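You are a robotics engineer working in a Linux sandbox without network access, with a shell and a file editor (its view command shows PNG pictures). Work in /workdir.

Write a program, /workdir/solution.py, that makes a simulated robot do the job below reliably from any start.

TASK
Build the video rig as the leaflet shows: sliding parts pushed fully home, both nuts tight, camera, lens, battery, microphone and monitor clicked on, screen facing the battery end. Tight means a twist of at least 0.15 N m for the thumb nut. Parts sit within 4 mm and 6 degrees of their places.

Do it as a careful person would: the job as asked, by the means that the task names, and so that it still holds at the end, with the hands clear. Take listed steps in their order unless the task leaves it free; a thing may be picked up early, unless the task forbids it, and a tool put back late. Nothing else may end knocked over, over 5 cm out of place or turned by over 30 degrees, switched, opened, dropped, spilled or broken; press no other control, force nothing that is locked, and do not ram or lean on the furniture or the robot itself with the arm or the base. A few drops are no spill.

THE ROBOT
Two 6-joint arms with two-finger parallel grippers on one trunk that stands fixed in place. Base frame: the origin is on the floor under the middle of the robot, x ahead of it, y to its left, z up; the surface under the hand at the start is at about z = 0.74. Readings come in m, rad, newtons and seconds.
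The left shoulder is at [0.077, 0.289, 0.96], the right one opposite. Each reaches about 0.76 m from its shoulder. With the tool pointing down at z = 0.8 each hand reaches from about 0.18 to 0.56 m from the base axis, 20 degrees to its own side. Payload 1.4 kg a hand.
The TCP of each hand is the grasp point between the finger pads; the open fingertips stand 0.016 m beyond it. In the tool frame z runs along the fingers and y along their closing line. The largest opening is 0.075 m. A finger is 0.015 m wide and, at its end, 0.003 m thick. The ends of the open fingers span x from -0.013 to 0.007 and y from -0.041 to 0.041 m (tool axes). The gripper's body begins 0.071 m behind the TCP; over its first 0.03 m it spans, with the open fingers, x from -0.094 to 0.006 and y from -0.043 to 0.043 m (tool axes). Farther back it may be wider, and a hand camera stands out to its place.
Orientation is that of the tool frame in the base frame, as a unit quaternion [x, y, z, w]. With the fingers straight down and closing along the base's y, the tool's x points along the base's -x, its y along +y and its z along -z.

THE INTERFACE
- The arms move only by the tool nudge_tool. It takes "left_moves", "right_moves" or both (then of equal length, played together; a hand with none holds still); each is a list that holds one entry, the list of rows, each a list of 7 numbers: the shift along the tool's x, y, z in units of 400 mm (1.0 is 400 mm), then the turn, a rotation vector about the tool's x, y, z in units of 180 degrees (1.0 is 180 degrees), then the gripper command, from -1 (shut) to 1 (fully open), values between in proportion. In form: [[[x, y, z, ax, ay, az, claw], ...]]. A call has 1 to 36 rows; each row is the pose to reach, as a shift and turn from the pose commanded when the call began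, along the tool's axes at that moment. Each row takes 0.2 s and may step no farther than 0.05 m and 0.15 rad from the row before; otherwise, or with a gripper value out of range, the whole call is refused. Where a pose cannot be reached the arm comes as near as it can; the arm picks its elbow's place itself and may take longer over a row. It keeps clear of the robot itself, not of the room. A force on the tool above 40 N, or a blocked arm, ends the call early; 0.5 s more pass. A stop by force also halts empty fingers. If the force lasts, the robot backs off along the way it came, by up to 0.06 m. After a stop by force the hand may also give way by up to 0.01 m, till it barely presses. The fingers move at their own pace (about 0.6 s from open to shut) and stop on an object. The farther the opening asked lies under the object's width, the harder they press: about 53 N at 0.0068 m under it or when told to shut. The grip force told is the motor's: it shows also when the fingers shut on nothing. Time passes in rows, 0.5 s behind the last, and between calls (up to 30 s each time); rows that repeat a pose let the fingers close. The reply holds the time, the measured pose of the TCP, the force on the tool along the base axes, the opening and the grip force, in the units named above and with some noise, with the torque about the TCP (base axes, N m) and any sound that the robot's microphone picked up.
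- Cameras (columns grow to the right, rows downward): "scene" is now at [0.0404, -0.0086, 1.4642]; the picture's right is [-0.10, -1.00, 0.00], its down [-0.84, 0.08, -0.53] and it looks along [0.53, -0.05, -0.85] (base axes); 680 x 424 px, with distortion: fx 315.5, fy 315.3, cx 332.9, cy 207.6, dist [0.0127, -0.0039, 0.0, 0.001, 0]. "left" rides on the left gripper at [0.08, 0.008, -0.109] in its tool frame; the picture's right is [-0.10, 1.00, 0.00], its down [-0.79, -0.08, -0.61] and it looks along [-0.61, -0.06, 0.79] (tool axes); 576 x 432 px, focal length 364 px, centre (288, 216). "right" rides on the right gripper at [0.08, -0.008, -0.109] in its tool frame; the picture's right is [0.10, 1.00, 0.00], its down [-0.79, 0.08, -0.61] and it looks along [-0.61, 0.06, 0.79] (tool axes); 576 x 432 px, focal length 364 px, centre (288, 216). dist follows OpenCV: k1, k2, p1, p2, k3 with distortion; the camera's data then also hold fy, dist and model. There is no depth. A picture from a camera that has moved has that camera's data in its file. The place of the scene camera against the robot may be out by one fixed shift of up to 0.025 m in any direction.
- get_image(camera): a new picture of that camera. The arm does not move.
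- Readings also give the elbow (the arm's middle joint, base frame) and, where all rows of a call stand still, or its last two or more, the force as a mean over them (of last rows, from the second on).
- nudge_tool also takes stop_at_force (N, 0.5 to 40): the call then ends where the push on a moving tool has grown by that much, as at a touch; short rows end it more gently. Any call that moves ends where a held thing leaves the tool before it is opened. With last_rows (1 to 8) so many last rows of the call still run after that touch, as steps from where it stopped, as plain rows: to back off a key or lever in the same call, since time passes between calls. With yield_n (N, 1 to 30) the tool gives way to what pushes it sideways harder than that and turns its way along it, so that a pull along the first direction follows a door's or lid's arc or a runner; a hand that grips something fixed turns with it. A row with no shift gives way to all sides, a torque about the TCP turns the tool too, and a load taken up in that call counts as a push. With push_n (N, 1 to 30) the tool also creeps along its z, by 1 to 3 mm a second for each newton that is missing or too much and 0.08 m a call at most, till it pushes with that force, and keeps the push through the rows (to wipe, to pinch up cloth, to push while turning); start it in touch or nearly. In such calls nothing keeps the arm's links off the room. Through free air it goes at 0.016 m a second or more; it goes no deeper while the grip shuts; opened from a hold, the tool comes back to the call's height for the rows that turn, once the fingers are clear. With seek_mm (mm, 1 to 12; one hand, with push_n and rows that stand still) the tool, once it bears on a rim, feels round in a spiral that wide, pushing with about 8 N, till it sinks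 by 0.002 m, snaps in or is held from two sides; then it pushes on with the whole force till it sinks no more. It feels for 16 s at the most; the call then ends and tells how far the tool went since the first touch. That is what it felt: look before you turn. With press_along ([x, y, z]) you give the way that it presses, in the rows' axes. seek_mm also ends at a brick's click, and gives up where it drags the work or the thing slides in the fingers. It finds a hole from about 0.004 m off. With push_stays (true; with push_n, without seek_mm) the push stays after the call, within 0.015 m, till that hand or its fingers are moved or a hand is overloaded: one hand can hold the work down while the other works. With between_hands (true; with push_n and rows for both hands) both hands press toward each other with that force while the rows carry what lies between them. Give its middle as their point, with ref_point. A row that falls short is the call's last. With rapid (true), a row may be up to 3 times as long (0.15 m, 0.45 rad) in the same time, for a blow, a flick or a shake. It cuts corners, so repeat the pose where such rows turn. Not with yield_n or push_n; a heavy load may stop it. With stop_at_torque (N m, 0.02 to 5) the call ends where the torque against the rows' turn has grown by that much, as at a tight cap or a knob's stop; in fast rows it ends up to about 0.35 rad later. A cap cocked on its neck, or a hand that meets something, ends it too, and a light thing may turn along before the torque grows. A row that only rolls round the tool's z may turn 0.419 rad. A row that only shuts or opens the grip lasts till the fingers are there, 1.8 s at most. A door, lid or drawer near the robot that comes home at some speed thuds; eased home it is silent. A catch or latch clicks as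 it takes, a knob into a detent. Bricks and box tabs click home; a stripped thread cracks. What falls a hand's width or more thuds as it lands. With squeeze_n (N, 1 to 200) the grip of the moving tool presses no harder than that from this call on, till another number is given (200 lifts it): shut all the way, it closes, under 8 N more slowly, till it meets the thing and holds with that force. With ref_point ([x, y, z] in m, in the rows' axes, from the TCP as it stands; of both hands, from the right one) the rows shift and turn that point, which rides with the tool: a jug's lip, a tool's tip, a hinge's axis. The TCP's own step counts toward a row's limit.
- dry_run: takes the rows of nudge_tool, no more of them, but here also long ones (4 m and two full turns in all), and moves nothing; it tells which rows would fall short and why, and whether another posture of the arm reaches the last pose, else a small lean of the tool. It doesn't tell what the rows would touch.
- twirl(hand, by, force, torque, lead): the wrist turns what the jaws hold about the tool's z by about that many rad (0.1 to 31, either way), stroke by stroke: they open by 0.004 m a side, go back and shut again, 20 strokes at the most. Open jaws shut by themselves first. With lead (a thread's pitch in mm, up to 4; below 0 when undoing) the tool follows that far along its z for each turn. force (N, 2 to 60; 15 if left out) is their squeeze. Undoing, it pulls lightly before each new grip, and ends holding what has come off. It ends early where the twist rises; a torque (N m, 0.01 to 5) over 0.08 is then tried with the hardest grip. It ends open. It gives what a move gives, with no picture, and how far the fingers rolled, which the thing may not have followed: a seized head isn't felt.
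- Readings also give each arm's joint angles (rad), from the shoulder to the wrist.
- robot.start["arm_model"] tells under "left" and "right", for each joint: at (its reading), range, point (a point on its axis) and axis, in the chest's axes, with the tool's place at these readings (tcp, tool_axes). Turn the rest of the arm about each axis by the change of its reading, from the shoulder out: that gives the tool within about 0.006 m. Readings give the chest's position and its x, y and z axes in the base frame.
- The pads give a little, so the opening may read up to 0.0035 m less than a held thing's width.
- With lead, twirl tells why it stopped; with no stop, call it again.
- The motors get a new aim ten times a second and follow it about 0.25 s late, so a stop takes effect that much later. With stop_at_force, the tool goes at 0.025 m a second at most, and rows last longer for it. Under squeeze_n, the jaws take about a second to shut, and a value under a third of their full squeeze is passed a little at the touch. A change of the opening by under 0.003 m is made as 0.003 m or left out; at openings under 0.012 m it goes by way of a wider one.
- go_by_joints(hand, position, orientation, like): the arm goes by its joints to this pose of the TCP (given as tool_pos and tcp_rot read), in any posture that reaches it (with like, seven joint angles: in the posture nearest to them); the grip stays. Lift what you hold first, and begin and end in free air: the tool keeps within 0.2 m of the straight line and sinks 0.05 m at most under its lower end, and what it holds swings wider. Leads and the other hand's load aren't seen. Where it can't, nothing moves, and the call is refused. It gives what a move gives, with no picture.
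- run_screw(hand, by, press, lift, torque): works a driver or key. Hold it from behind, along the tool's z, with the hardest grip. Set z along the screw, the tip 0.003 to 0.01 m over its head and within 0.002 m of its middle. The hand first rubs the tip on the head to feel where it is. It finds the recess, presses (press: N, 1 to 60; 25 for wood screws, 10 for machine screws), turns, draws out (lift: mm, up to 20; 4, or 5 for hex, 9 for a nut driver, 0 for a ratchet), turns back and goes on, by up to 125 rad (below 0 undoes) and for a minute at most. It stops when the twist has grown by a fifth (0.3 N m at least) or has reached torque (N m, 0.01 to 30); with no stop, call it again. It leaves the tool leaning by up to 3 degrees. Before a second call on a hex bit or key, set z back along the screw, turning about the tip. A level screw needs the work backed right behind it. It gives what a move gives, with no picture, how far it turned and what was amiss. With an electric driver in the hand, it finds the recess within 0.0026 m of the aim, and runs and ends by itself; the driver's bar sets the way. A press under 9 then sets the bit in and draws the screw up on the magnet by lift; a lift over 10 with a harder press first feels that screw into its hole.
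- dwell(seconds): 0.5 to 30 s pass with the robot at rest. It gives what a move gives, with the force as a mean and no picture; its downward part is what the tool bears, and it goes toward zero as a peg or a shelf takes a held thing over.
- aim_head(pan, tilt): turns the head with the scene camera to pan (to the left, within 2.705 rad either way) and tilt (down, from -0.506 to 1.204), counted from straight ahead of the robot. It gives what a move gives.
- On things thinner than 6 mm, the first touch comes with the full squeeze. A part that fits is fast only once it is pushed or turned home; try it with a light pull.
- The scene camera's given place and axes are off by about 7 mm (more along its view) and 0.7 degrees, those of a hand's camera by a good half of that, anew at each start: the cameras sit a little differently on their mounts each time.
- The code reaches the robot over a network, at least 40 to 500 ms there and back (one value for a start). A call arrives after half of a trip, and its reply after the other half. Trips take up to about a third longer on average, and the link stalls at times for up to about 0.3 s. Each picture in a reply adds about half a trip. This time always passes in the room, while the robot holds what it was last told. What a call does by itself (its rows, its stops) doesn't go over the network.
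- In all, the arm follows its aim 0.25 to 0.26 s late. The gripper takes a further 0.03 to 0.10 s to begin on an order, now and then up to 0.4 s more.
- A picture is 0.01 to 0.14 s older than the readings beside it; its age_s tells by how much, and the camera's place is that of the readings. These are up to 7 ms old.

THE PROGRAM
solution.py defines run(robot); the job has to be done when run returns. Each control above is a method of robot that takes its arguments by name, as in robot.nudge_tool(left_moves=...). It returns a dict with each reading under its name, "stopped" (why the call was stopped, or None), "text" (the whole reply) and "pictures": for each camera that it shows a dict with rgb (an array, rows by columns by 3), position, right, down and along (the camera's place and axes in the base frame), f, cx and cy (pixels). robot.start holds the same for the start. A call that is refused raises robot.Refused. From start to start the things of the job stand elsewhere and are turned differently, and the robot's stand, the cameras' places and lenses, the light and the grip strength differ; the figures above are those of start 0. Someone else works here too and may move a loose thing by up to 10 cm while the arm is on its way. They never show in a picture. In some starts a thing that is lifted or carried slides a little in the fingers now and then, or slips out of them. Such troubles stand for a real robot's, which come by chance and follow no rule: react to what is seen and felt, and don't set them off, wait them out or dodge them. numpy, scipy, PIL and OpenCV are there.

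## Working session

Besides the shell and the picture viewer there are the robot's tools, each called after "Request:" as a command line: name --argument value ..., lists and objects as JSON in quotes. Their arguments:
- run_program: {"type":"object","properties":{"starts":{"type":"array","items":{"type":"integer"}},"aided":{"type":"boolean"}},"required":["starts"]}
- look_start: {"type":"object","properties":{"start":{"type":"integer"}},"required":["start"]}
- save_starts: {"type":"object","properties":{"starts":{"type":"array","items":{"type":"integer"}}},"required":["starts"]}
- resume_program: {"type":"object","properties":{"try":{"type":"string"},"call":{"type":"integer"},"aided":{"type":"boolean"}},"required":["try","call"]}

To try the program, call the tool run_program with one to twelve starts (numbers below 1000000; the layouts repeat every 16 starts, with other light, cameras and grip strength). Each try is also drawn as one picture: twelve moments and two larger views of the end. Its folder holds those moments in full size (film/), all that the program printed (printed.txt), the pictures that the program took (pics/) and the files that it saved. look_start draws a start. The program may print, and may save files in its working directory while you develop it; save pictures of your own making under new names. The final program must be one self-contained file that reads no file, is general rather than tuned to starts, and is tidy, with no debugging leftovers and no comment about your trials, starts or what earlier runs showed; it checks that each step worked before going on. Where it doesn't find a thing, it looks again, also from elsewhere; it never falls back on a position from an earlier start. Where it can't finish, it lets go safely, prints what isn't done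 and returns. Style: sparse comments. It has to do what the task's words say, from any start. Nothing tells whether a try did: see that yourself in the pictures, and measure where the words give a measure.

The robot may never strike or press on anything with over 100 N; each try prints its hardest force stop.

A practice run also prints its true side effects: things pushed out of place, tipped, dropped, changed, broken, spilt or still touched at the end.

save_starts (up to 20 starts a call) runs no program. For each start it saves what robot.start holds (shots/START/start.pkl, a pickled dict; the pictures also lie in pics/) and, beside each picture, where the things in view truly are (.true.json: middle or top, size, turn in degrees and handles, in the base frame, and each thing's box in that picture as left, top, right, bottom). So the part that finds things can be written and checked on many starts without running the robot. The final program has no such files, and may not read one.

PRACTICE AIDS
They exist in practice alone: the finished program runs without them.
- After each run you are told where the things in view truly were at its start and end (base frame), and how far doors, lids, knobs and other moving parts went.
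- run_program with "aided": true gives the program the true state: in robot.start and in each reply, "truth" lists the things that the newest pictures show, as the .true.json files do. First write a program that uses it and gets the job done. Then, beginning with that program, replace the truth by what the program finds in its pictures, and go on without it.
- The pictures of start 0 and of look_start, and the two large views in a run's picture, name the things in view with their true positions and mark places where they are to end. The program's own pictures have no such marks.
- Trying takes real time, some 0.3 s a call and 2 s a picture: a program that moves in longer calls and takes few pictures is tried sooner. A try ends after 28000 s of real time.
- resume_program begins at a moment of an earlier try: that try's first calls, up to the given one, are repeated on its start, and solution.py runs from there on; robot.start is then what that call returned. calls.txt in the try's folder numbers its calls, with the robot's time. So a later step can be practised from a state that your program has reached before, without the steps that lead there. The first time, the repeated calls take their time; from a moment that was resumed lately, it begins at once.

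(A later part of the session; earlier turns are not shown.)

Request:
run_program --starts '[154,155,156,157,158,159,160,161,162,167]'

```text
start 154: the program ran to its end; ended at 3139 s after 1282 calls; force stops 0; side effects: none; picture: runs/062_start154/film.png
truly, at the start (base frame, m): rig base middle [0.377, -0.079, 0.769], turned 19.0 degrees; support rod middle [0.355, 0.291, 0.759], turned -179.0 degrees; support rod middle [0.405, 0.291, 0.759], turned -179.0 degrees; focus unit middle [0.592, 0.191, 0.774], turned -177.0 degrees; matte box middle [0.509, 0.29, 0.794], turned 5.0 degrees; filter frame middle [0.437, 0.467, 0.795], turned -76.0 degrees; top plate middle [0.311, -0.283, 0.749], turned 68.0 degrees; box camera middle [0.5, -0.244, 0.769], turned 96.0 degrees; camera lens middle [0.392, 0.119, 0.77], turned 175.0 degrees; rig battery middle [0.577, -0.388, 0.756], turned 61.0 degrees; thumb nut middle [0.58, 0.069, 0.748], turned 98.0 degrees; thumb nut middle [0.596, 0.016, 0.748], turned 120.0 degrees; camera microphone middle [0.59, -0.157, 0.755], turned -94.0 degrees; camera monitor middle [0.341, -0.475, 0.752], turned 138.0 degrees; rod rest middle [0.38, 0.291, 0.749], turned -89.0 degrees; filter rest middle [0.437, 0.467, 0.755], turned -76.0 degrees
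truly, at the end (base frame, m): rig base middle [0.334, -0.122, 0.769], turned -69.0 degrees; support rod middle [0.321, -0.006, 0.771], turned -72.0 degrees; support rod middle [0.265, -0.028, 0.771], turned -73.0 degrees; focus unit middle [0.287, -0.043, 0.792], turned -69.0 degrees; matte box middle [0.271, 0.039, 0.811], turned -69.0 degrees; filter frame middle [0.275, 0.028, 0.837], turned 111.0 degrees; top plate middle [0.321, -0.091, 0.866], turned -69.0 degrees; box camera middle [0.322, -0.092, 0.831], turned -69.0 degrees; camera lens middle [0.293, -0.019, 0.827], turned -159.0 degrees; rig battery middle [0.349, -0.162, 0.817], turned -69.0 degrees; thumb nut middle [0.313, -0.069, 0.874], turned 38.0 degrees; thumb nut middle [0.331, -0.115, 0.874], turned 32.0 degrees; camera microphone middle [0.293, -0.019, 0.891], turned -69.0 degrees; camera monitor middle [0.346, -0.155, 0.9], turned -69.0 degrees; filter rest middle [0.437, 0.467, 0.755], turned -76.0 degrees; rod rest middle [0.378, 0.291, 0.749], turned -89.0 degrees
Trying again: the grip on the focus failed.
Trying again: the left arm stopped in row 4 (left hand): the arm was blocked; the commanded pose is now the measured one.
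Trying again: the left arm stopped in row 4 (left hand): the arm was blocked; the commanded pose is now the measured one.
The rig is built.

start 155: the program ran to its end; ended at 2667 s after 1175 calls; force stops 0; side effects: none; picture: runs/062_start155/film.png
truly, at the start (base frame, m): rig base middle [0.3, -0.111, 0.769], turned 76.0 degrees; support rod middle [0.221, 0.311, 0.759], turned 169.0 degrees; support rod middle [0.27, 0.302, 0.759], turned 169.0 degrees; focus unit middle [0.481, 0.134, 0.774], turned 103.0 degrees; matte box middle [0.645, 0.269, 0.794], turned 164.0 degrees; filter frame middle [0.506, 0.434, 0.795], turned -58.0 degrees; top plate middle [0.449, -0.464, 0.749], turned 157.0 degrees; box camera middle [0.25, -0.27, 0.784], turned -90.0 degrees; camera lens middle [0.252, 0.109, 0.77], turned 142.0 degrees; rig battery middle [0.452, -0.313, 0.756], turned 66.0 degrees; thumb nut middle [0.388, 0.024, 0.748], turned -110.0 degrees; thumb nut middle [0.188, -0.366, 0.748], turned -173.0 degrees; camera microphone middle [0.49, -0.115, 0.755], turned 94.0 degrees; camera monitor middle [0.256, -0.396, 0.752], turned 34.0 degrees; rod rest middle [0.245, 0.306, 0.749], turned -101.0 degrees; filter rest middle [0.506, 0.434, 0.755], turned -58.0 degrees
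truly, at the end (base frame, m): rig base middle [0.346, -0.084, 0.769], turned -121.0 degrees; support rod middle [0.379, 0.028, 0.771], turned -123.0 degrees; focus unit middle [0.381, 0.002, 0.792], turned -121.0 degrees; matte box middle [0.436, 0.064, 0.811], turned -121.0 degrees; filter frame middle [0.429, 0.053, 0.837], turned -121.0 degrees; top plate middle [0.363, -0.056, 0.866], turned -122.0 degrees; box camera middle [0.363, -0.056, 0.831], turned -121.0 degrees; camera lens middle [0.404, 0.011, 0.827], turned 149.0 degrees; rig battery middle [0.324, -0.12, 0.817], turned -121.0 degrees; thumb nut middle [0.376, -0.035, 0.874], turned -115.0 degrees; thumb nut middle [0.35, -0.077, 0.874], turned -152.0 degrees; camera microphone middle [0.404, 0.01, 0.891], turned -122.0 degrees; camera monitor middle [0.327, -0.114, 0.9], turned -122.0 degrees; rod rest middle [0.245, 0.307, 0.749], turned -101.0 degrees; filter rest middle [0.506, 0.434, 0.755], turned -58.0 degrees
Trying again: the grip on the matte failed.
Trying again: the nut is not where it was.
The mic has slid in the fingers.
The rig is built.

start 156: the program ran to its end; ended at 2529 s after 1137 calls; force stops 0; side effects: none; picture: runs/062_start156/film.png
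truly, at the start (base frame, m): rig base middle [0.492, -0.105, 0.769], turned -45.0 degrees; support rod middle [0.25, 0.216, 0.759], turned -174.0 degrees; support rod middle [0.3, 0.221, 0.759], turned -174.0 degrees; focus unit middle [0.435, 0.245, 0.774], turned -144.0 degrees; matte box middle [0.418, 0.092, 0.794], turned 165.0 degrees; filter frame middle [0.47, 0.384, 0.795], turned -66.0 degrees; top plate middle [0.519, -0.282, 0.749], turned 8.0 degrees; box camera middle [0.357, -0.334, 0.769], turned 99.0 degrees; camera lens middle [0.291, -0.031, 0.77], turned 154.0 degrees; rig battery middle [0.323, -0.477, 0.756], turned 174.0 degrees; thumb nut middle [0.25, -0.173, 0.748], turned -13.0 degrees; thumb nut middle [0.41, -0.449, 0.748], turned -156.0 degrees; camera microphone middle [0.538, -0.534, 0.755], turned 44.0 degrees; camera monitor middle [0.49, -0.385, 0.752], turned -111.0 degrees; lens rest middle [0.294, -0.028, 0.746], turned -115.0 degrees; rod rest middle [0.275, 0.218, 0.749], turned -84.0 degrees
truly, at the end (base frame, m): rig base middle [0.402, -0.089, 0.769], turned -102.0 degrees; support rod middle [0.396, 0.028, 0.771], turned -101.0 degrees; support rod middle [0.455, 0.016, 0.771], turned -102.0 degrees; focus unit middle [0.406, 0.004, 0.792], turned -101.0 degrees; matte box middle [0.438, 0.08, 0.811], turned -102.0 degrees; filter frame middle [0.434, 0.069, 0.837], turned -102.0 degrees; top plate middle [0.409, -0.057, 0.866], turned -103.0 degrees; box camera middle [0.409, -0.057, 0.831], turned -102.0 degrees; camera lens middle [0.425, 0.02, 0.827], turned 168.0 degrees; rig battery middle [0.393, -0.13, 0.817], turned 78.0 degrees; camera microphone middle [0.426, 0.019, 0.891], turned -103.0 degrees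; camera monitor middle [0.394, -0.123, 0.9], turned -103.0 degrees; filter rest middle [0.47, 0.385, 0.755], turned -66.0 degrees; rod rest middle [0.275, 0.218, 0.749], turned -84.0 degrees
The rig is built.

start 157: the program ran to its end; ended at 2596 s after 1119 calls; force stops 0; side effects: none; picture: runs/062_start157/film.png
truly, at the start (base frame, m): rig base middle [0.43, 0.081, 0.769], turned 23.0 degrees; support rod middle [0.296, 0.298, 0.759], turned -178.0 degrees; support rod middle [0.346, 0.3, 0.759], turned -178.0 degrees; focus unit middle [0.473, 0.343, 0.774], turned -115.0 degrees; matte box middle [0.599, 0.439, 0.794], turned -32.0 degrees; filter frame middle [0.429, 0.461, 0.795], turned -95.0 degrees; top plate middle [0.52, -0.275, 0.749], turned -1.0 degrees; box camera middle [0.273, -0.41, 0.769], turned 175.0 degrees; camera lens middle [0.273, 0.137, 0.77], turned 171.0 degrees; rig battery middle [0.382, -0.366, 0.756], turned 173.0 degrees; thumb nut middle [0.561, 0.044, 0.748], turned -102.0 degrees; thumb nut middle [0.236, -0.094, 0.748], turned 140.0 degrees; camera microphone middle [0.584, -0.085, 0.755], turned 117.0 degrees; camera monitor middle [0.624, -0.416, 0.752], turned -173.0 degrees; lens rest middle [0.275, 0.14, 0.746], turned -99.0 degrees; rod rest middle [0.321, 0.299, 0.749], turned -88.0 degrees
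truly, at the end (base frame, m): rig base middle [0.365, -0.079, 0.769], turned -97.0 degrees; support rod middle [0.348, 0.037, 0.771], turned -92.0 degrees; support rod middle [0.407, 0.03, 0.771], turned -92.0 degrees; focus unit middle [0.361, 0.013, 0.792], turned -97.0 degrees; matte box middle [0.385, 0.093, 0.811], turned -97.0 degrees; filter frame middle [0.383, 0.081, 0.837], turned -97.0 degrees; top plate middle [0.368, -0.047, 0.866], turned -97.0 degrees; box camera middle [0.368, -0.047, 0.831], turned -97.0 degrees; camera lens middle [0.378, 0.031, 0.827], turned 173.0 degrees; rig battery middle [0.36, -0.121, 0.817], turned -97.0 degrees; thumb nut middle [0.365, -0.071, 0.874], turned -143.0 degrees; thumb nut middle [0.371, -0.022, 0.874], turned 145.0 degrees; camera microphone middle [0.378, 0.03, 0.891], turned -97.0 degrees; camera monitor middle [0.359, -0.114, 0.9], turned -97.0 degrees; rod rest middle [0.319, 0.3, 0.749], turned -88.0 degrees; filter rest middle [0.429, 0.46, 0.755], turned -95.0 degrees
The rig is built.

start 158: the program ran to its end; ended at 2902 s after 1086 calls; force stops 0; side effects: none; picture: runs/062_start158/film.png
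truly, at the start (base frame, m): rig base middle [0.387, 0.085, 0.769], turned -89.0 degrees; support rod middle [0.213, 0.307, 0.759], turned 173.0 degrees; support rod middle [0.263, 0.301, 0.759], turned 173.0 degrees; focus unit middle [0.464, 0.247, 0.774], turned 106.0 degrees; matte box middle [0.533, 0.127, 0.794], turned -159.0 degrees; filter frame middle [0.418, 0.384, 0.795], turned -77.0 degrees; top plate middle [0.536, -0.036, 0.749], turned -82.0 degrees; box camera middle [0.308, -0.418, 0.769], turned 48.0 degrees; camera lens middle [0.194, 0.047, 0.77], turned -179.0 degrees; rig battery middle [0.285, -0.065, 0.756], turned -161.0 degrees; thumb nut middle [0.203, -0.278, 0.748], turned -25.0 degrees; thumb nut middle [0.245, -0.186, 0.748], turned -15.0 degrees; camera microphone middle [0.416, -0.194, 0.755], turned 39.0 degrees; camera monitor middle [0.283, -0.265, 0.752], turned 2.0 degrees; rod rest middle [0.238, 0.304, 0.749], turned -97.0 degrees; filter rest middle [0.418, 0.384, 0.755], turned -77.0 degrees
truly, at the end (base frame, m): rig base middle [0.341, 0.002, 0.769], turned -109.0 degrees; support rod middle [0.35, 0.118, 0.771], turned -104.0 degrees; support rod middle [0.407, 0.098, 0.771], turned -111.0 degrees; focus unit middle [0.357, 0.093, 0.792], turned -110.0 degrees; matte box middle [0.398, 0.165, 0.811], turned -110.0 degrees; filter frame middle [0.395, 0.155, 0.837], turned -110.0 degrees; top plate middle [0.352, 0.034, 0.866], turned -109.0 degrees; box camera middle [0.352, 0.033, 0.831], turned -110.0 degrees; camera lens middle [0.378, 0.106, 0.827], turned 160.0 degrees; rig battery middle [0.327, -0.038, 0.817], turned 71.0 degrees; thumb nut middle [0.343, 0.009, 0.874], turned 8.0 degrees; thumb nut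 middle [0.36, 0.056, 0.874], turned -140.0 degrees; camera microphone middle [0.377, 0.107, 0.891], turned -109.0 degrees; camera monitor middle [0.33, -0.031, 0.9], turned -109.0 degrees; rod rest middle [0.238, 0.303, 0.749], turned -97.0 degrees; filter rest middle [0.418, 0.384, 0.755], turned -77.0 degrees
Trying again: the lens is not where it was.
Trying again: the left arm would meet the robot's body.
The rig is built.

start 159: the program ran to its end; ended at 2938 s after 1257 calls; force stops 0; side effects: none; picture: runs/062_start159/film.png
truly, at the start (base frame, m): rig base middle [0.445, 0.122, 0.769], turned 162.0 degrees; support rod middle [0.241, 0.459, 0.759], turned -173.0 degrees; support rod middle [0.291, 0.464, 0.759], turned -173.0 degrees; focus unit middle [0.414, 0.335, 0.774], turned -40.0 degrees; matte box middle [0.555, 0.33, 0.794], turned -171.0 degrees; filter frame middle [0.417, 0.459, 0.795], turned -125.0 degrees; top plate middle [0.412, -0.238, 0.749], turned 179.0 degrees; box camera middle [0.217, -0.305, 0.769], turned 95.0 degrees; camera lens middle [0.274, 0.11, 0.77], turned -150.0 degrees; rig battery middle [0.255, -0.135, 0.756], turned -57.0 degrees; thumb nut middle [0.221, 0.02, 0.748], turned -148.0 degrees; thumb nut middle [0.51, -0.026, 0.748], turned 169.0 degrees; camera microphone middle [0.366, -0.381, 0.755], turned -106.0 degrees; camera monitor middle [0.537, -0.096, 0.752], turned -93.0 degrees; rod rest middle [0.266, 0.461, 0.749], turned -83.0 degrees; filter rest middle [0.417, 0.459, 0.755], turned -125.0 degrees
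truly, at the end (base frame, m): rig base middle [0.342, -0.026, 0.769], turned -121.0 degrees; support rod middle [0.374, 0.086, 0.771], turned -125.0 degrees; focus unit middle [0.376, 0.06, 0.792], turned -121.0 degrees; matte box middle [0.431, 0.122, 0.811], turned -121.0 degrees; filter frame middle [0.424, 0.111, 0.837], turned -121.0 degrees; top plate middle [0.359, 0.001, 0.866], turned -121.0 degrees; box camera middle [0.359, 0.002, 0.831], turned -121.0 degrees; camera lens middle [0.399, 0.069, 0.827], turned 149.0 degrees; rig battery middle [0.32, -0.062, 0.817], turned 59.0 degrees; thumb nut middle [0.346, -0.02, 0.874], turned -160.0 degrees; thumb nut middle [0.372, 0.023, 0.874], turned 17.0 degrees; camera microphone middle [0.399, 0.068, 0.891], turned -121.0 degrees; camera monitor middle [0.323, -0.057, 0.9], turned -122.0 degrees; rod rest middle [0.266, 0.461, 0.749], turned -83.0 degrees; filter rest middle [0.417, 0.458, 0.755], turned -125.0 degrees
The battery has slid in the fingers.
The focus has slid in the fingers.
The camera has slid in the fingers.
Trying again: the left arm stopped in row 6 (left hand): the held thing left the tool; the commanded pose is now the measured one.
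The camera has fallen.
Trying again: the mic does not click.
The mic has slid in the fingers.
Trying again: the base is not where it was.
Trying again: the matte does not show.
The rig is built.

start 160: the program ran to its end; ended at 3402 s after 1373 calls; force stops 0; side effects: none; picture: runs/062_start160/film.png
truly, at the start (base frame, m): rig base middle [0.541, 0.092, 0.769], turned -150.0 degrees; support rod middle [0.411, 0.327, 0.759], turned 162.0 degrees; support rod middle [0.459, 0.312, 0.759], turned 162.0 degrees; focus unit middle [0.622, 0.274, 0.774], turned -104.0 degrees; matte box middle [0.588, 0.398, 0.794], turned -81.0 degrees; filter frame middle [0.669, 0.473, 0.795], turned -90.0 degrees; top plate middle [0.655, -0.251, 0.749], turned 36.0 degrees; box camera middle [0.356, -0.018, 0.769], turned 102.0 degrees; camera lens middle [0.366, 0.14, 0.77], turned -179.0 degrees; rig battery middle [0.457, -0.438, 0.756], turned 93.0 degrees; thumb nut middle [0.365, -0.353, 0.748], turned -66.0 degrees; thumb nut middle [0.66, -0.045, 0.748], turned -89.0 degrees; camera microphone middle [0.463, -0.151, 0.755], turned -177.0 degrees; camera monitor middle [0.626, -0.456, 0.752], turned 35.0 degrees; lens rest middle [0.367, 0.144, 0.746], turned -88.0 degrees; rod rest middle [0.435, 0.319, 0.749], turned -108.0 degrees
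truly, at the end (base frame, m): rig base middle [0.438, -0.086, 0.769], turned -61.0 degrees; support rod middle [0.358, -0.002, 0.771], turned -59.0 degrees; support rod middle [0.41, 0.027, 0.771], turned -59.0 degrees; focus unit middle [0.381, -0.013, 0.792], turned -61.0 degrees; matte box middle [0.355, 0.065, 0.811], turned -61.0 degrees; filter frame middle [0.36, 0.055, 0.837], turned -61.0 degrees; top plate middle [0.422, -0.058, 0.866], turned -61.0 degrees; box camera middle [0.422, -0.058, 0.831], turned -61.0 degrees; camera lens middle [0.384, 0.011, 0.827], turned -151.0 degrees; rig battery middle [0.458, -0.124, 0.817], turned 119.0 degrees; thumb nut middle [0.434, -0.08, 0.874], turned -61.0 degrees; camera microphone middle [0.384, 0.009, 0.891], turned -60.0 degrees; camera monitor middle [0.455, -0.118, 0.9], turned -61.0 degrees; rod rest middle [0.434, 0.32, 0.749], turned -109.0 degrees
Trying again: the matte has slid in the fingers.
The monitor has slid in the fingers.
The rig is built.

start 161: the program ran to its end; ended at 3056 s after 1272 calls; force stops 0; side effects: none; picture: runs/062_start161/film.png
truly, at the start (base frame, m): rig base middle [0.358, -0.113, 0.769], turned 98.0 degrees; support rod middle [0.189, 0.262, 0.759], turned -179.0 degrees; support rod middle [0.239, 0.263, 0.759], turned -179.0 degrees; focus unit middle [0.394, 0.102, 0.774], turned -24.0 degrees; matte box middle [0.499, 0.137, 0.794], turned -26.0 degrees; filter frame middle [0.399, 0.359, 0.795], turned -96.0 degrees; top plate middle [0.514, -0.177, 0.749], turned -121.0 degrees; box camera middle [0.35, -0.407, 0.769], turned 2.0 degrees; camera lens middle [0.231, 0.055, 0.77], turned 168.0 degrees; rig battery middle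 [0.479, -0.363, 0.756], turned 160.0 degrees; thumb nut middle [0.418, 0.273, 0.748], turned 108.0 degrees; thumb nut middle [0.192, -0.419, 0.748], turned 37.0 degrees; camera microphone middle [0.608, -0.469, 0.755], turned -30.0 degrees; camera monitor middle [0.291, -0.282, 0.752], turned 163.0 degrees; filter rest middle [0.399, 0.359, 0.755], turned -96.0 degrees; rod rest middle [0.214, 0.262, 0.749], turned -89.0 degrees
truly, at the end (base frame, m): rig base middle [0.343, -0.102, 0.769], turned -101.0 degrees; support rod middle [0.334, 0.014, 0.771], turned 172.0 degrees; support rod middle [0.393, 0.003, 0.771], turned -97.0 degrees; focus unit middle [0.346, -0.01, 0.792], turned -101.0 degrees; matte box middle [0.375, 0.067, 0.811], turned -101.0 degrees; filter frame middle [0.373, 0.056, 0.837], turned -101.0 degrees; top plate middle [0.348, -0.071, 0.866], turned -101.0 degrees; box camera middle [0.349, -0.07, 0.831], turned -101.0 degrees; camera lens middle [0.364, 0.006, 0.827], turned 169.0 degrees; rig battery middle [0.335, -0.144, 0.817], turned -101.0 degrees; thumb nut middle [0.354, -0.046, 0.874], turned -144.0 degrees; thumb nut middle [0.344, -0.095, 0.874], turned 76.0 degrees; camera microphone middle [0.363, 0.005, 0.891], turned -102.0 degrees; camera monitor middle [0.335, -0.137, 0.9], turned -101.0 degrees; filter rest middle [0.399, 0.359, 0.755], turned -96.0 degrees; rod rest middle [0.216, 0.262, 0.749], turned -90.0 degrees
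The rod has slid in the fingers.
Trying again: the rod is not where it was.
The rig is built.

start 162: the program ran to its end; ended at 2961 s after 1233 calls; force stops 0; side effects: none; picture: runs/062_start162/film.png
truly, at the start (base frame, m): rig base middle [0.49, 0.093, 0.769], turned -130.0 degrees; support rod middle [0.275, 0.323, 0.759], turned -155.0 degrees; support rod middle [0.32, 0.344, 0.759], turned -155.0 degrees; focus unit middle [0.449, 0.269, 0.774], turned -91.0 degrees; matte box middle [0.595, 0.301, 0.794], turned 150.0 degrees; filter frame middle [0.44, 0.43, 0.795], turned -118.0 degrees; top plate middle [0.676, -0.383, 0.749], turned 118.0 degrees; box camera middle [0.402, -0.247, 0.769], turned -26.0 degrees; camera lens middle [0.29, -0.008, 0.77], turned -172.0 degrees; rig battery middle [0.271, -0.273, 0.756], turned -86.0 degrees; camera microphone middle [0.319, -0.437, 0.755], turned 170.0 degrees; camera monitor middle [0.377, -0.124, 0.752], turned 9.0 degrees; rod rest middle [0.298, 0.334, 0.749], turned -65.0 degrees; filter rest middle [0.44, 0.43, 0.755], turned -118.0 degrees; lens rest middle [0.291, -0.004, 0.746], turned -82.0 degrees
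truly, at the end (base frame, m): rig base middle [0.381, -0.075, 0.769], turned -121.0 degrees; support rod middle [0.413, 0.038, 0.771], turned -115.0 degrees; support rod middle [0.465, 0.007, 0.771], turned -114.0 degrees; focus unit middle [0.415, 0.011, 0.792], turned -121.0 degrees; matte box middle [0.469, 0.074, 0.811], turned -121.0 degrees; filter frame middle [0.463, 0.064, 0.837], turned -121.0 degrees; top plate middle [0.399, -0.046, 0.866], turned -121.0 degrees; box camera middle [0.398, -0.047, 0.831], turned -121.0 degrees; camera lens middle [0.438, 0.02, 0.827], turned 149.0 degrees; rig battery middle [0.36, -0.111, 0.817], turned -121.0 degrees; thumb nut middle [0.385, -0.068, 0.874], turned 43.0 degrees; camera microphone middle [0.439, 0.02, 0.891], turned -121.0 degrees; camera monitor middle [0.364, -0.105, 0.9], turned -121.0 degrees; rod rest middle [0.297, 0.333, 0.749], turned -66.0 degrees; filter rest middle [0.439, 0.429, 0.755], turned -119.0 degrees
Trying again: the focus is not where it was.
The camera has slid in the fingers.
Trying again: the hand slides off the rod.
The rig is built.

start 167: the program ran to its end; ended at 2881 s after 1130 calls; force stops 0; side effects: none; picture: runs/062_start167/film.png
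truly, at the start (base frame, m): rig base middle [0.388, -0.017, 0.769], turned 18.0 degrees; support rod middle [0.328, 0.334, 0.759], turned -172.0 degrees; support rod middle [0.377, 0.341, 0.759], turned -172.0 degrees; focus unit middle [0.662, 0.322, 0.774], turned -146.0 degrees; matte box middle [0.526, 0.291, 0.794], turned -15.0 degrees; filter frame middle [0.516, 0.465, 0.795], turned -60.0 degrees; top plate middle [0.545, -0.201, 0.749], turned -19.0 degrees; box camera middle [0.38, -0.215, 0.769], turned 171.0 degrees; camera lens middle [0.409, 0.153, 0.77], turned -160.0 degrees; rig battery middle [0.438, -0.337, 0.756], turned -171.0 degrees; thumb nut middle [0.611, -0.091, 0.748], turned 102.0 degrees; thumb nut middle [0.527, 0.147, 0.748], turned -92.0 degrees; camera microphone middle [0.623, 0.027, 0.755], turned 108.0 degrees; camera monitor middle [0.541, -0.417, 0.752], turned -116.0 degrees; rod rest middle [0.353, 0.338, 0.749], turned -82.0 degrees; filter rest middle [0.516, 0.465, 0.755], turned -60.0 degrees
truly, at the end (base frame, m): rig base middle [0.381, 0.0, 0.769], turned -58.0 degrees; support rod middle [0.348, 0.112, 0.771], turned -63.0 degrees; support rod middle [0.296, 0.081, 0.771], turned -64.0 degrees; focus unit middle [0.321, 0.071, 0.792], turned -58.0 degrees; matte box middle [0.291, 0.148, 0.811], turned -59.0 degrees; filter frame middle [0.297, 0.138, 0.837], turned -59.0 degrees; top plate middle [0.364, 0.028, 0.866], turned -58.0 degrees; box camera middle [0.364, 0.028, 0.831], turned -59.0 degrees; camera lens middle [0.324, 0.095, 0.827], turned -149.0 degrees; rig battery middle [0.403, -0.036, 0.817], turned 121.0 degrees; thumb nut middle [0.377, 0.007, 0.874], turned 167.0 degrees; thumb nut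 middle [0.351, 0.05, 0.874], turned -70.0 degrees; camera microphone middle [0.324, 0.094, 0.891], turned -58.0 degrees; camera monitor middle [0.4, -0.029, 0.9], turned -58.0 degrees; rod rest middle [0.352, 0.338, 0.749], turned -82.0 degrees; filter rest middle [0.516, 0.465, 0.755], turned -61.0 degrees
The focus has slid in the fingers.
Trying again: the plate is not where it was.
The rig is built.
```

```bash
cd /workdir/dev; cat endcheck.py ends.py; head -c 700 ../tmp/e059.txt
```

```text
# endcheck.py file : offsets of the parts from their median place on the rig; lines: start, base x y yaw, then x y of rod, rod, focus, matte, filter, plate, camera, lens, battery, mic, monitor (mm)
import sys,numpy as np
A=np.loadtxt(sys.argv[1]); N='rod rod focus matte filter plate camera lens battery mic monitor'.split(); out=[]
for r in A:
    P=r[4:].reshape(-1,2)-r[1:3]; u=-P[:2].mean(0); u/=np.linalg.norm(u); Q=P@np.array([u,[-u[1],u[0]]]).T
    Q[:2]=Q[:2][np.argsort(Q[:2,1])]; out.append(Q)
out=np.array(out); med=np.median(out,0); print({n:m.round(1).tolist() for n,m in zip(N,med)})
for r,Q in zip(A,out): d=np.linalg.norm(Q-med,axis=1); print(int(r[0]),d.round(1),'worst',N[d.argmax()])
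# ends.py RUN starts.. : late hand picture that shows the top of the rig best
import sys,glob,cv2,numpy as np,re
ims=[]
for s in sys.argv[2:]:
    d=f'/workdir/runs/{sys.argv[1]}_start{s}'; P=sorted(glob.glob(d+'/pics/*.png'),key=lambda p:int(re.findall(r'(\d+)_\w+.png',p)[0]))[-9:]; best=(-1,None)
    for p in P:
        im=cv2.imread(p); h=cv2.cvtColor(im,cv2.COLOR_BGR2HSV); m=(((h[...,0]<6)|(h[...,0]>172))&(h[...,1]>150)&(h[...,2]>50)).astype(np.uint8)
        n,l,st,c=cv2.connectedComponentsWithStats(m); a=sorted([x[4] for x in st[1:] if x[4]>0.55*max(x[2],x[3])**2])[::-1]
        sc=a[1] if len(a)>1 else 0
        if sc>best[0]: best=(sc,im,p)
    c=cv2.resize(best[1],(432,324),interpolation=cv2.INTER_AREA); cv2.putText(c,s+' '+best[2].split('/')[-1],(4,18),0,0.5,(0,255,255),1); ims.append(c)
while len(ims)%3: ims.append(0*ims[0])
cv2.imwrite('/workdir/tmp/m.png',np.vstack([np.hstack(ims[i:i+3]) for i in range(0,len(ims),3)]))
132 382 -18 -90 352 95 412 95 368 74 382 155 383 144 382 15 382 15 383 93 382 -60 381 92 383 -53
133 423 -107 -67 352 -15 408 8 375 -29 357 52 361 41 411 -77 411 -77 381 -5 440 -146 381 -6 436 -140
134 328 -2 -102 380 102 321 114 332 90 363 167 361 155 334 29 334 29 350 106 319 -44 352 104 318 -37
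136 446 -56 -43 384 43 343 -1 369 -4 320 62 328 55 421 -34 422 -33 365 20 477 -85 365 20 471 -80
137 398 -82 -120 427 30 479 1 430 4 483 68 477 58 414 -54 414 -54 452 14 377 -119 452 13 380 -113
138 332 -124 -69 319 -8 263 -30 285 -44 269 37 274 27 320 -93 320 -94 292 -21 347 -163 293 -20 343 -157
139 346 -85 -122 430 -4 379 27 381 0 436 62 429 53 363 -57 363 -57 403 10 323 -121 404 9 327 -115
140 
```

```bash
cd /workdir/dev; export OMP_NUM_THREADS=1
cat > ../tmp/e062.py <<'E'
import numpy as np
n=np.nan
A=np.array([
[154,334,-122,321,-6,265,-28,287,-43,271,39,275,28,321,-91,322,-92,293,-19,349,-162,293,-19,346,-155],
[155,346,-84,379,28,n,n,381,2,436,64,429,53,363,-56,363,-56,404,11,324,-120,404,10,327,-114],
[156,402,-89,396,28,455,16,406,4,438,80,434,69,409,-57,409,-57,425,20,393,-130,426,19,394,-123],
[157,365,-79,348,37,407,30,361,13,385,93,383,81,368,-47,368,-47,378,31,360,-121,378,30,359,-114],
[158,341,2,350,118,407,98,357,93,398,165,395,155,352,34,352,33,378,106,327,-38,377,107,330,-31],
[159,342,-26,374,86,n,n,376,60,431,122,424,111,359,1,359,2,399,69,320,-62,399,68,323,-57],
[160,438,-86,358,-2,410,27,381,-13,355,65,360,55,422,-58,422,-58,384,11,458,-124,384,9,455,-118],
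[161,343,-102,334,14,393,3,346,-10,375,67,373,56,348,-71,349,-70,364,6,335,-144,363,5,335,-137],
[162,381,-75,413,38,465,7,415,11,469,74,463,64,399,-46,398,-47,438,20,360,-111,439,20,364,-105],
[167,381,0,348,112,296,81,321,71,291,148,297,138,364,28,364,28,324,95,403,-36,324,94,400,-29]])
N='rod rod focus matte filter plate camera lens battery mic monitor'.split(); out=[]
for r in A:
    P=r[3:].reshape(-1,2)-r[1:3]; u=P[8]-P[3]; u/=np.linalg.norm(u); Q=P@np.array([u,[-u[1],u[0]]]).T; Q[:2,1]=abs(Q[:2,1]); out.append(Q)
out=np.array(out); med=np.nanmedian(out,0); print({k:m.round(1).tolist() for k,m in zip(N,med)})
for r,Q in zip(A,out): d=np.linalg.norm(Q-med,axis=1); print(int(r[0]),d.round(1))
E
python ../tmp/e062.py; python ends.py 062 154 155 156 157 158 159 160 161 162 167
```

```text
{'rod': [-112.9, 30.1], 'focus': [-91.3, -14.9], 'matte': [-172.8, -0.1], 'filter': [-161.2, -0.4], 'plate': [-32.8, -0.1], 'camera': [-32.8, 0.0], 'lens': [-110.8, 0.1], 'battery': [42.2, -0.1], 'mic': [-110.2, 0.2], 'monitor': [35.3, -0.5]}
154 [0.2 0.4 0.7 0.4 0.3 1.2 0.6 1.1 0.6 1.4 0.3]
155 [0.  nan 0.4 0.4 1.  0.1 0.  0.5 0.1 0.5 0.3]
156 [0.5 0.9 0.9 0.1 1.4 0.2 0.1 0.8 0.3 0.8 0.4]
157 [0.5 1.  0.4 0.3 0.3 0.9 1.  0.  0.1 0.4 1.4]
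158 [0.4 0.7 0.1 0.2 1.4 1.1 0.2 0.6 0.2 1.2 1.1]
159 [0.6 nan 0.4 0.2 1.5 1.1 0.1 0.4 0.2 0.3 1.1]
160 [0.8 0.6 0.3 0.8 0.6 0.7 0.8 1.2 0.9 2.4 1. ]
161 [0.7 0.6 0.8 0.8 0.6 1.6 0.2 0.8 0.5 1.4 1. ]
162 [0.8 0.8 0.5 0.3 0.6 1.6 0.4 0.7 0.6 1.9 1.4]
167 [0.  0.7 0.8 0.4 0.6 0.1 0.  0.6 0.2 0.3 1.8]
```

View /workdir/tmp/m.png

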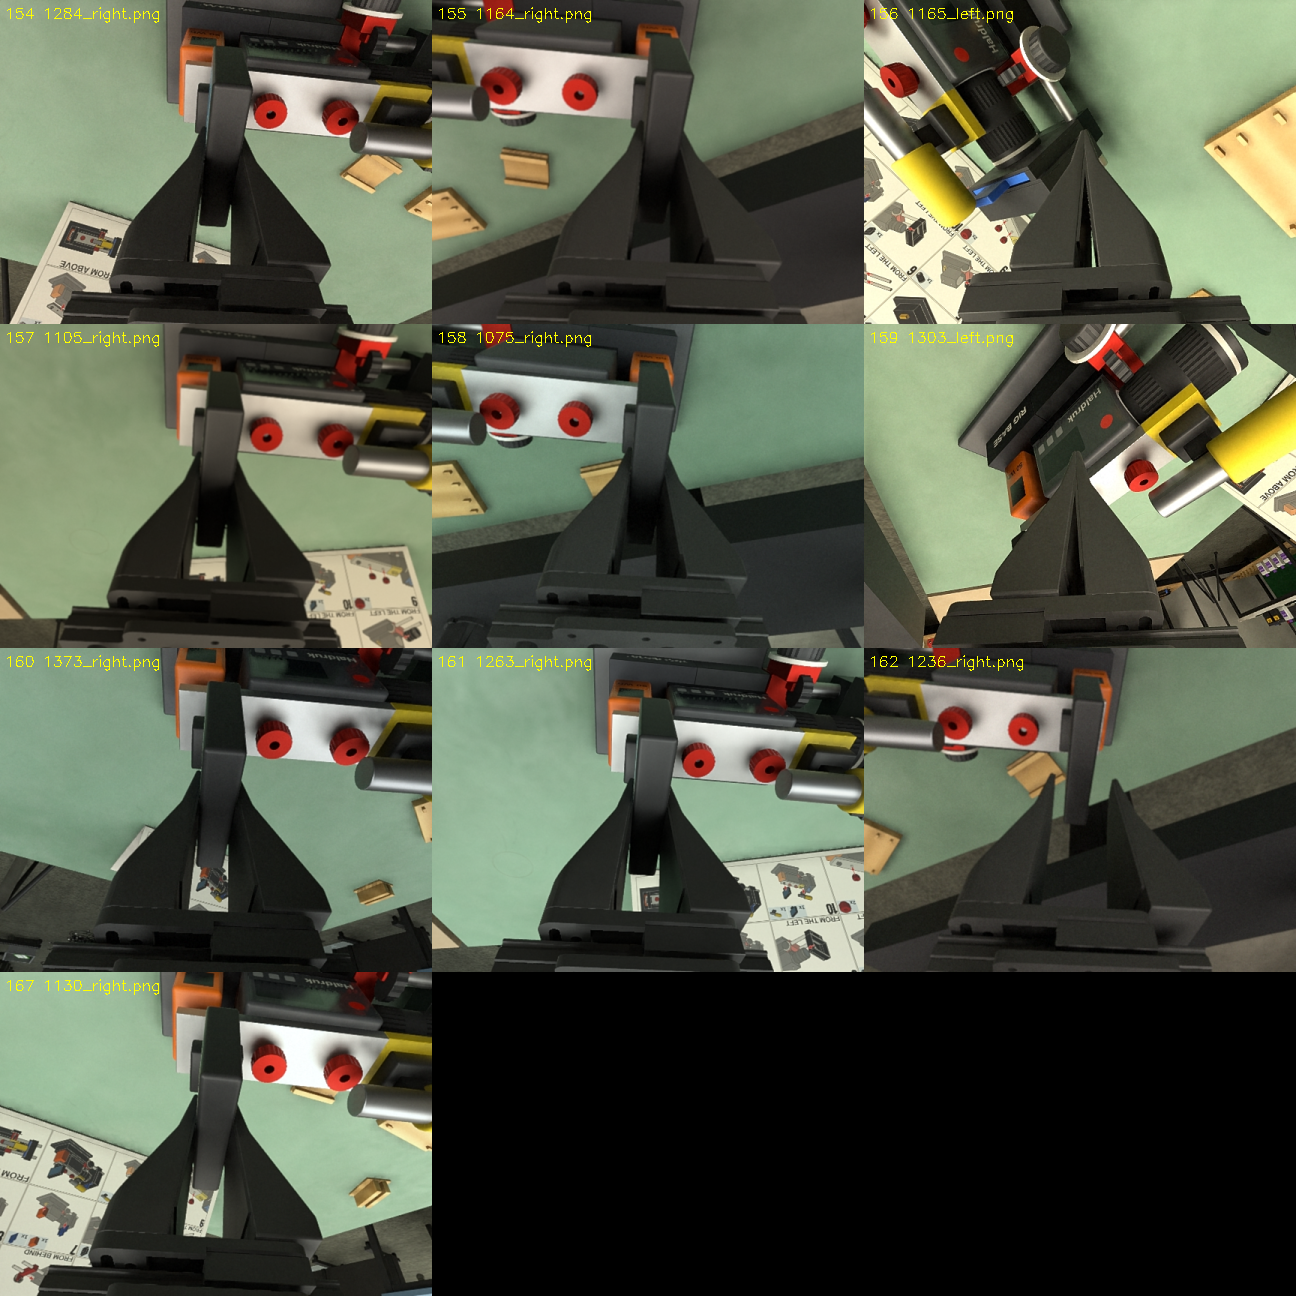

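View /workdir/runs/062_start159/film.png

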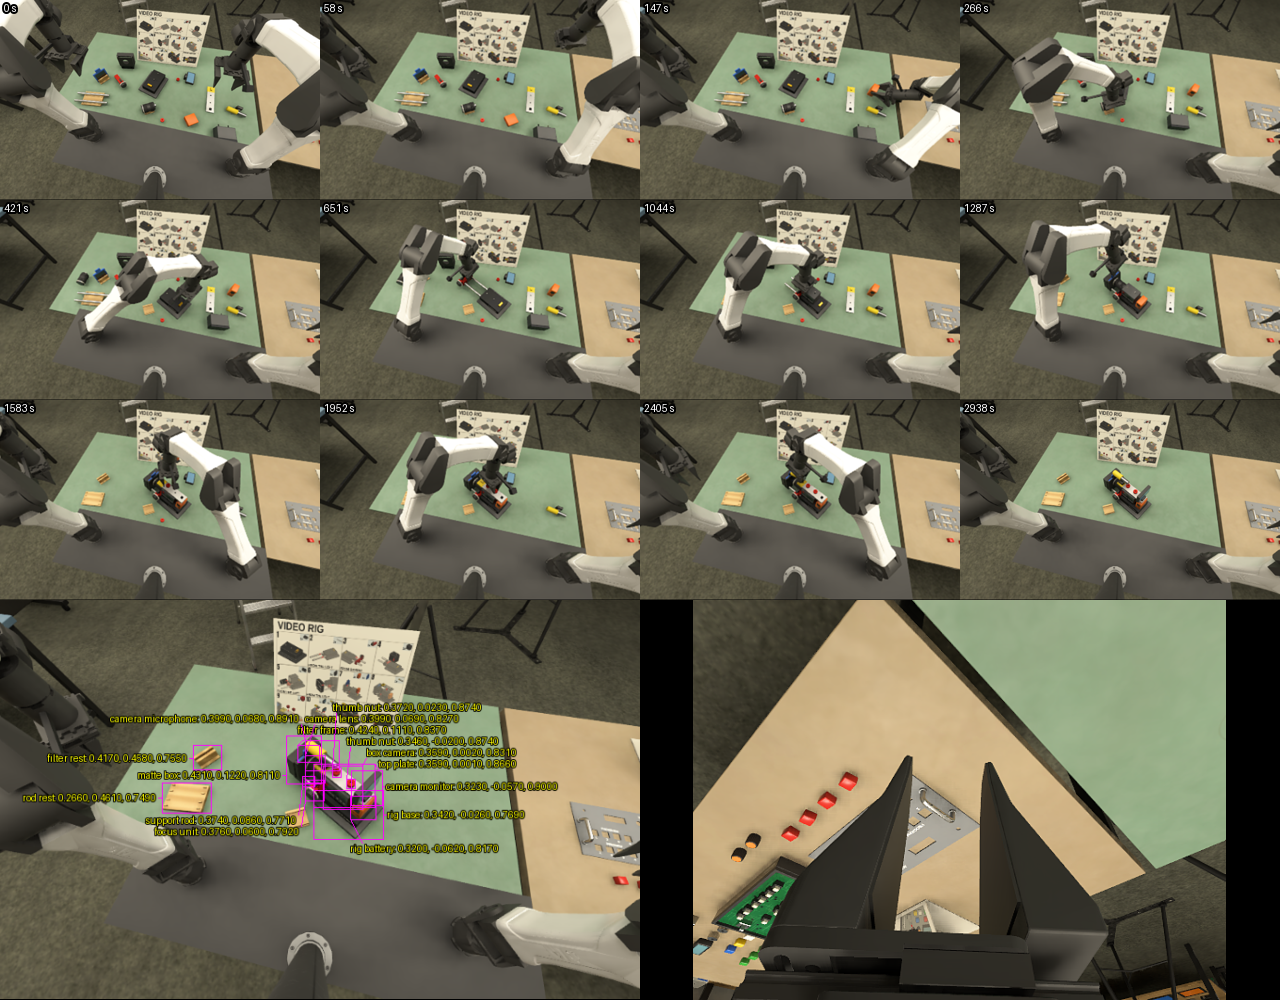

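```bash
cd /workdir; python - <<'E'
import glob,cv2,re,numpy as np
rows=[]
for s in (155,156,159,161):
    d=f'runs/062_start{s}'; P=sorted(glob.glob(d+'/pics/*.png'),key=lambda p:int(re.findall(r'(\d+)_\w+.png',p)[0]))[-10:]
    ims=[]
    for p in P:
        im=cv2.imread(p); im=(255*(im/255)**0.7).astype(np.uint8); c=cv2.resize(im,(320,240),interpolation=cv2.INTER_AREA); cv2.putText(c,f'{s} '+p.split('/')[-1],(4,16),0,0.45,(0,255,255),1); ims.append(c)
    rows+= [np.hstack(ims[:5]),np.hstack(ims[5:])]
cv2.imwrite('tmp/m.png',np.vstack(rows[:4])); cv2.imwrite('tmp/m2.png',np.vstack(rows[4:]))
E
cmp solution.py runs/062_start154/solution.py && echo "solution.py is what ran"; grep -nE "open\(|dbg|pickle|truth|np\.load|imread|imwrite|sleep" solution.py; grep -n "#" solution.py | cut -c1-150
```

```text
solution.py is what ran
14:# ---- Poses and kinematics
155:# ---- Shapes of the parts, in mm
158:# Each paint's colour when lit from above, and the classes that its pixels may fall in.
171:# Seen from low down, the white metal mirrors the dark room.
247:# What lies on each rest to begin with, and where on it, in mm.
254:# ---- Fitting models to pictures
433:        # A channel at the top of its range is brighter than it shows.
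544:        # The outline as a whole may look a little wider or narrower than it is, most of all on mirroring steel.
630:# ---- The hand as its camera sees it
632:# Outline of the left hand's shut fingers in mm: x, y, z and the way each corner moves as they open.
709:# ---- Distances
711:# Sections of a finger in mm: z, back edge, front edge, thickness.
780:# ---- One arm
787:# An arm differs from its readings by six joint offsets, three shares of the droop and a shift as a whole.
833:        # Whatever the joints' errors, the fingertips read within some millimetres of their true place.
907:            # The call has ended within that row.
1029:# ---- Finding things in a picture
1043:# The ways in which each thing can lie: the usual ones, and those after a fall.
1238:# ---- What is known of the table
1242:# Turns about a part's middle that leave it looking much the same.
1589:# ---- Moving and looking around
1761:# ---- Grasps and the leaflet's steps
1763:# The costs of grasps that only tow a part over the table, and of those that only get it out of a bad spot.
1773:        # A skewed grasp begins at another pose: the fingers swing the part into line, or swivel around the filter.
1885:# Grasps with which a part that is on the rig is brought the rest of its way, where not those that put it on.
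1948:# ---- Planning
1950:# The stances in which parts are put down, where not only upright.
1953:# How far aslant a fallen part may be let go, to tip over the rest of the way by itself.
1957:# How far these points of the table lie outside the zone that each hand reaches well.
2076:        # The robot keeps the commanded poses apart, and these lie far beyond the soft arms.
2136:                # There may be more room later, so any place will do for now.
2181:# ---- Picking and placing
2257:            # With so little room, the fingertips are lined up right before the thing.
2415:# ---- Making room
2578:# ---- Fitting parts
2580:# Shifts of the aim across the way, and how wide the part is stirred there.
2706:        # The filter holds the matte box home while it goes in.
2745:                # A touch on the rim tells how far the picture misjudges the distance.
2788:# ---- The job
2965:            # What withstands that pull in its place is fast, though no click was heard.
```

View /workdir/tmp/m.png

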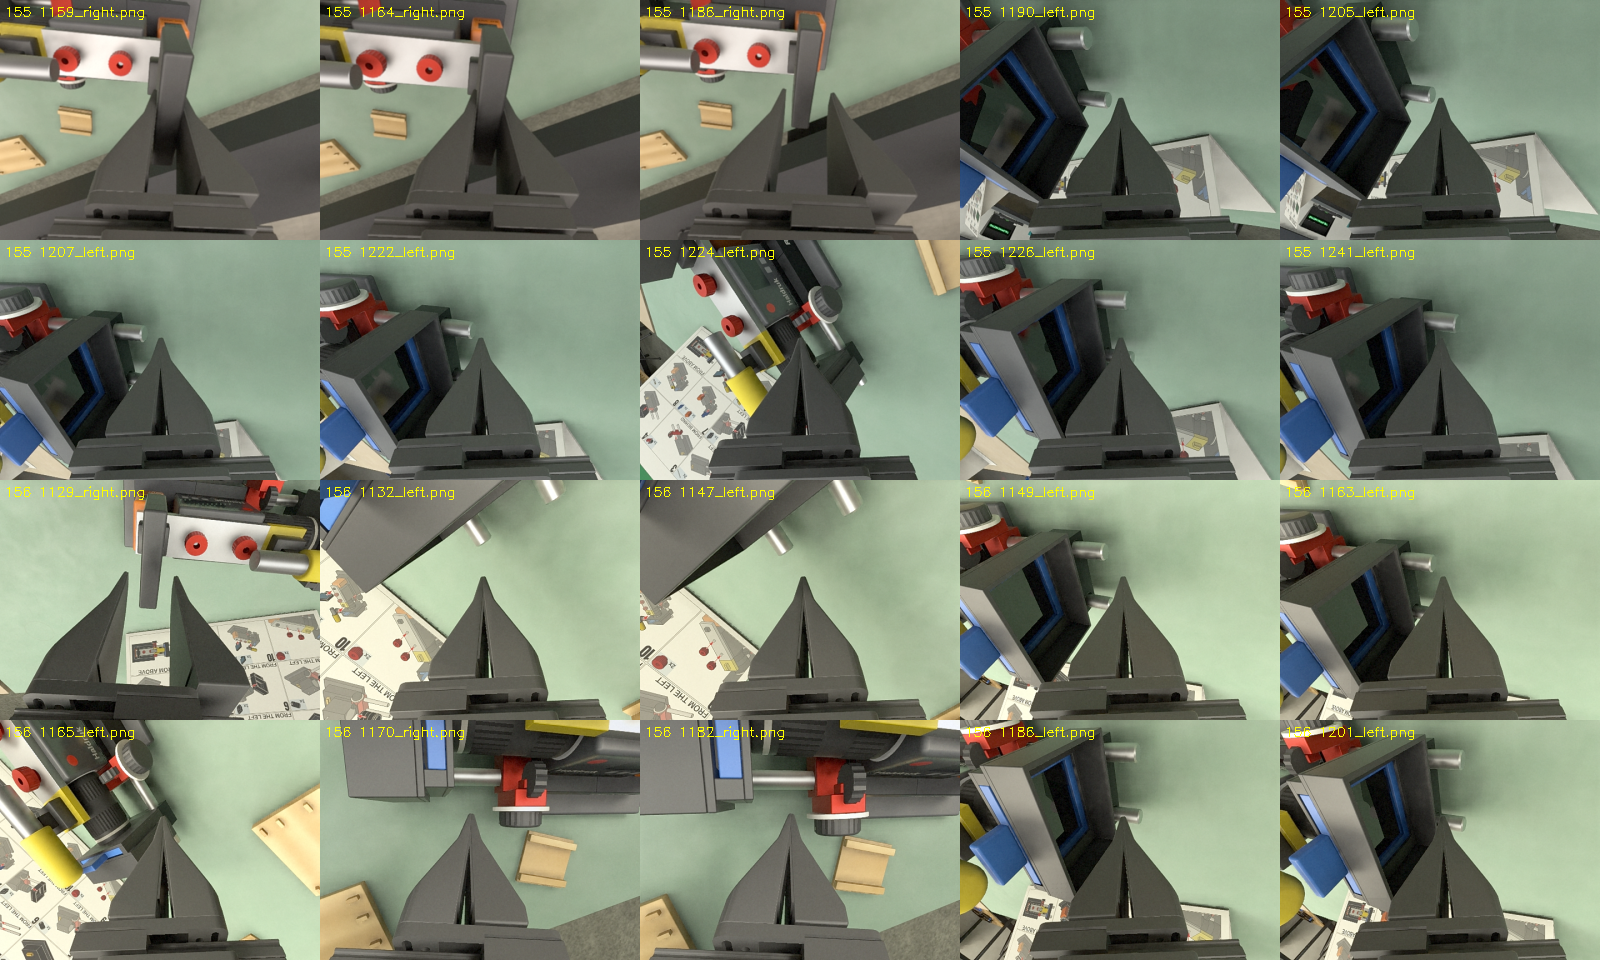

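View /workdir/tmp/m2.png

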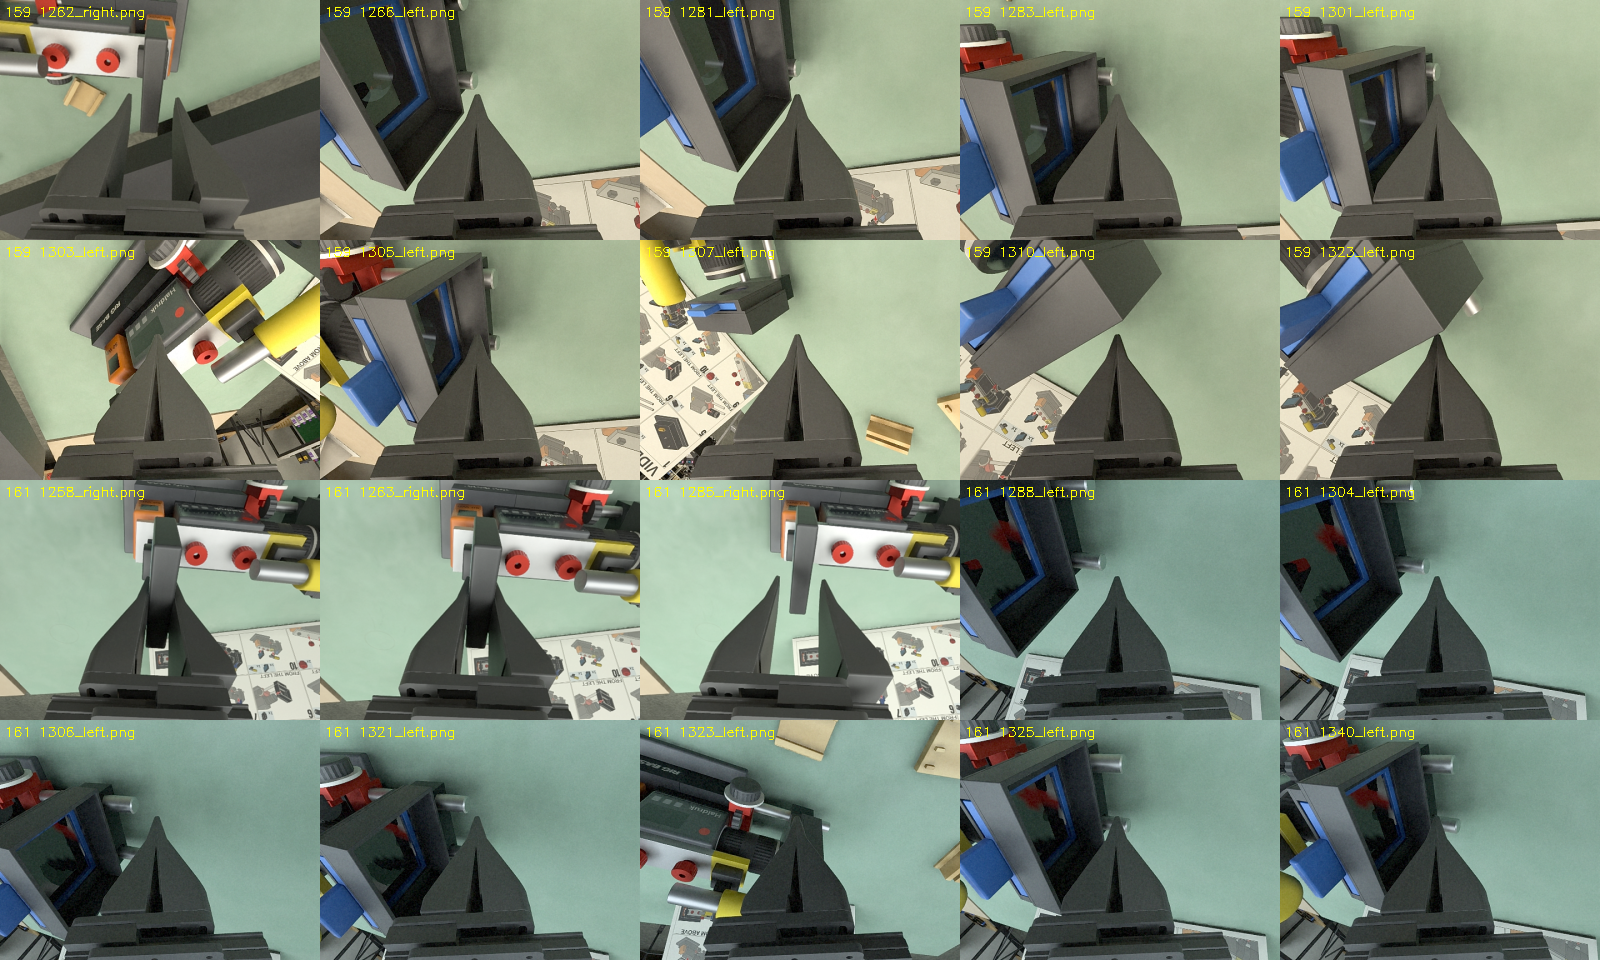

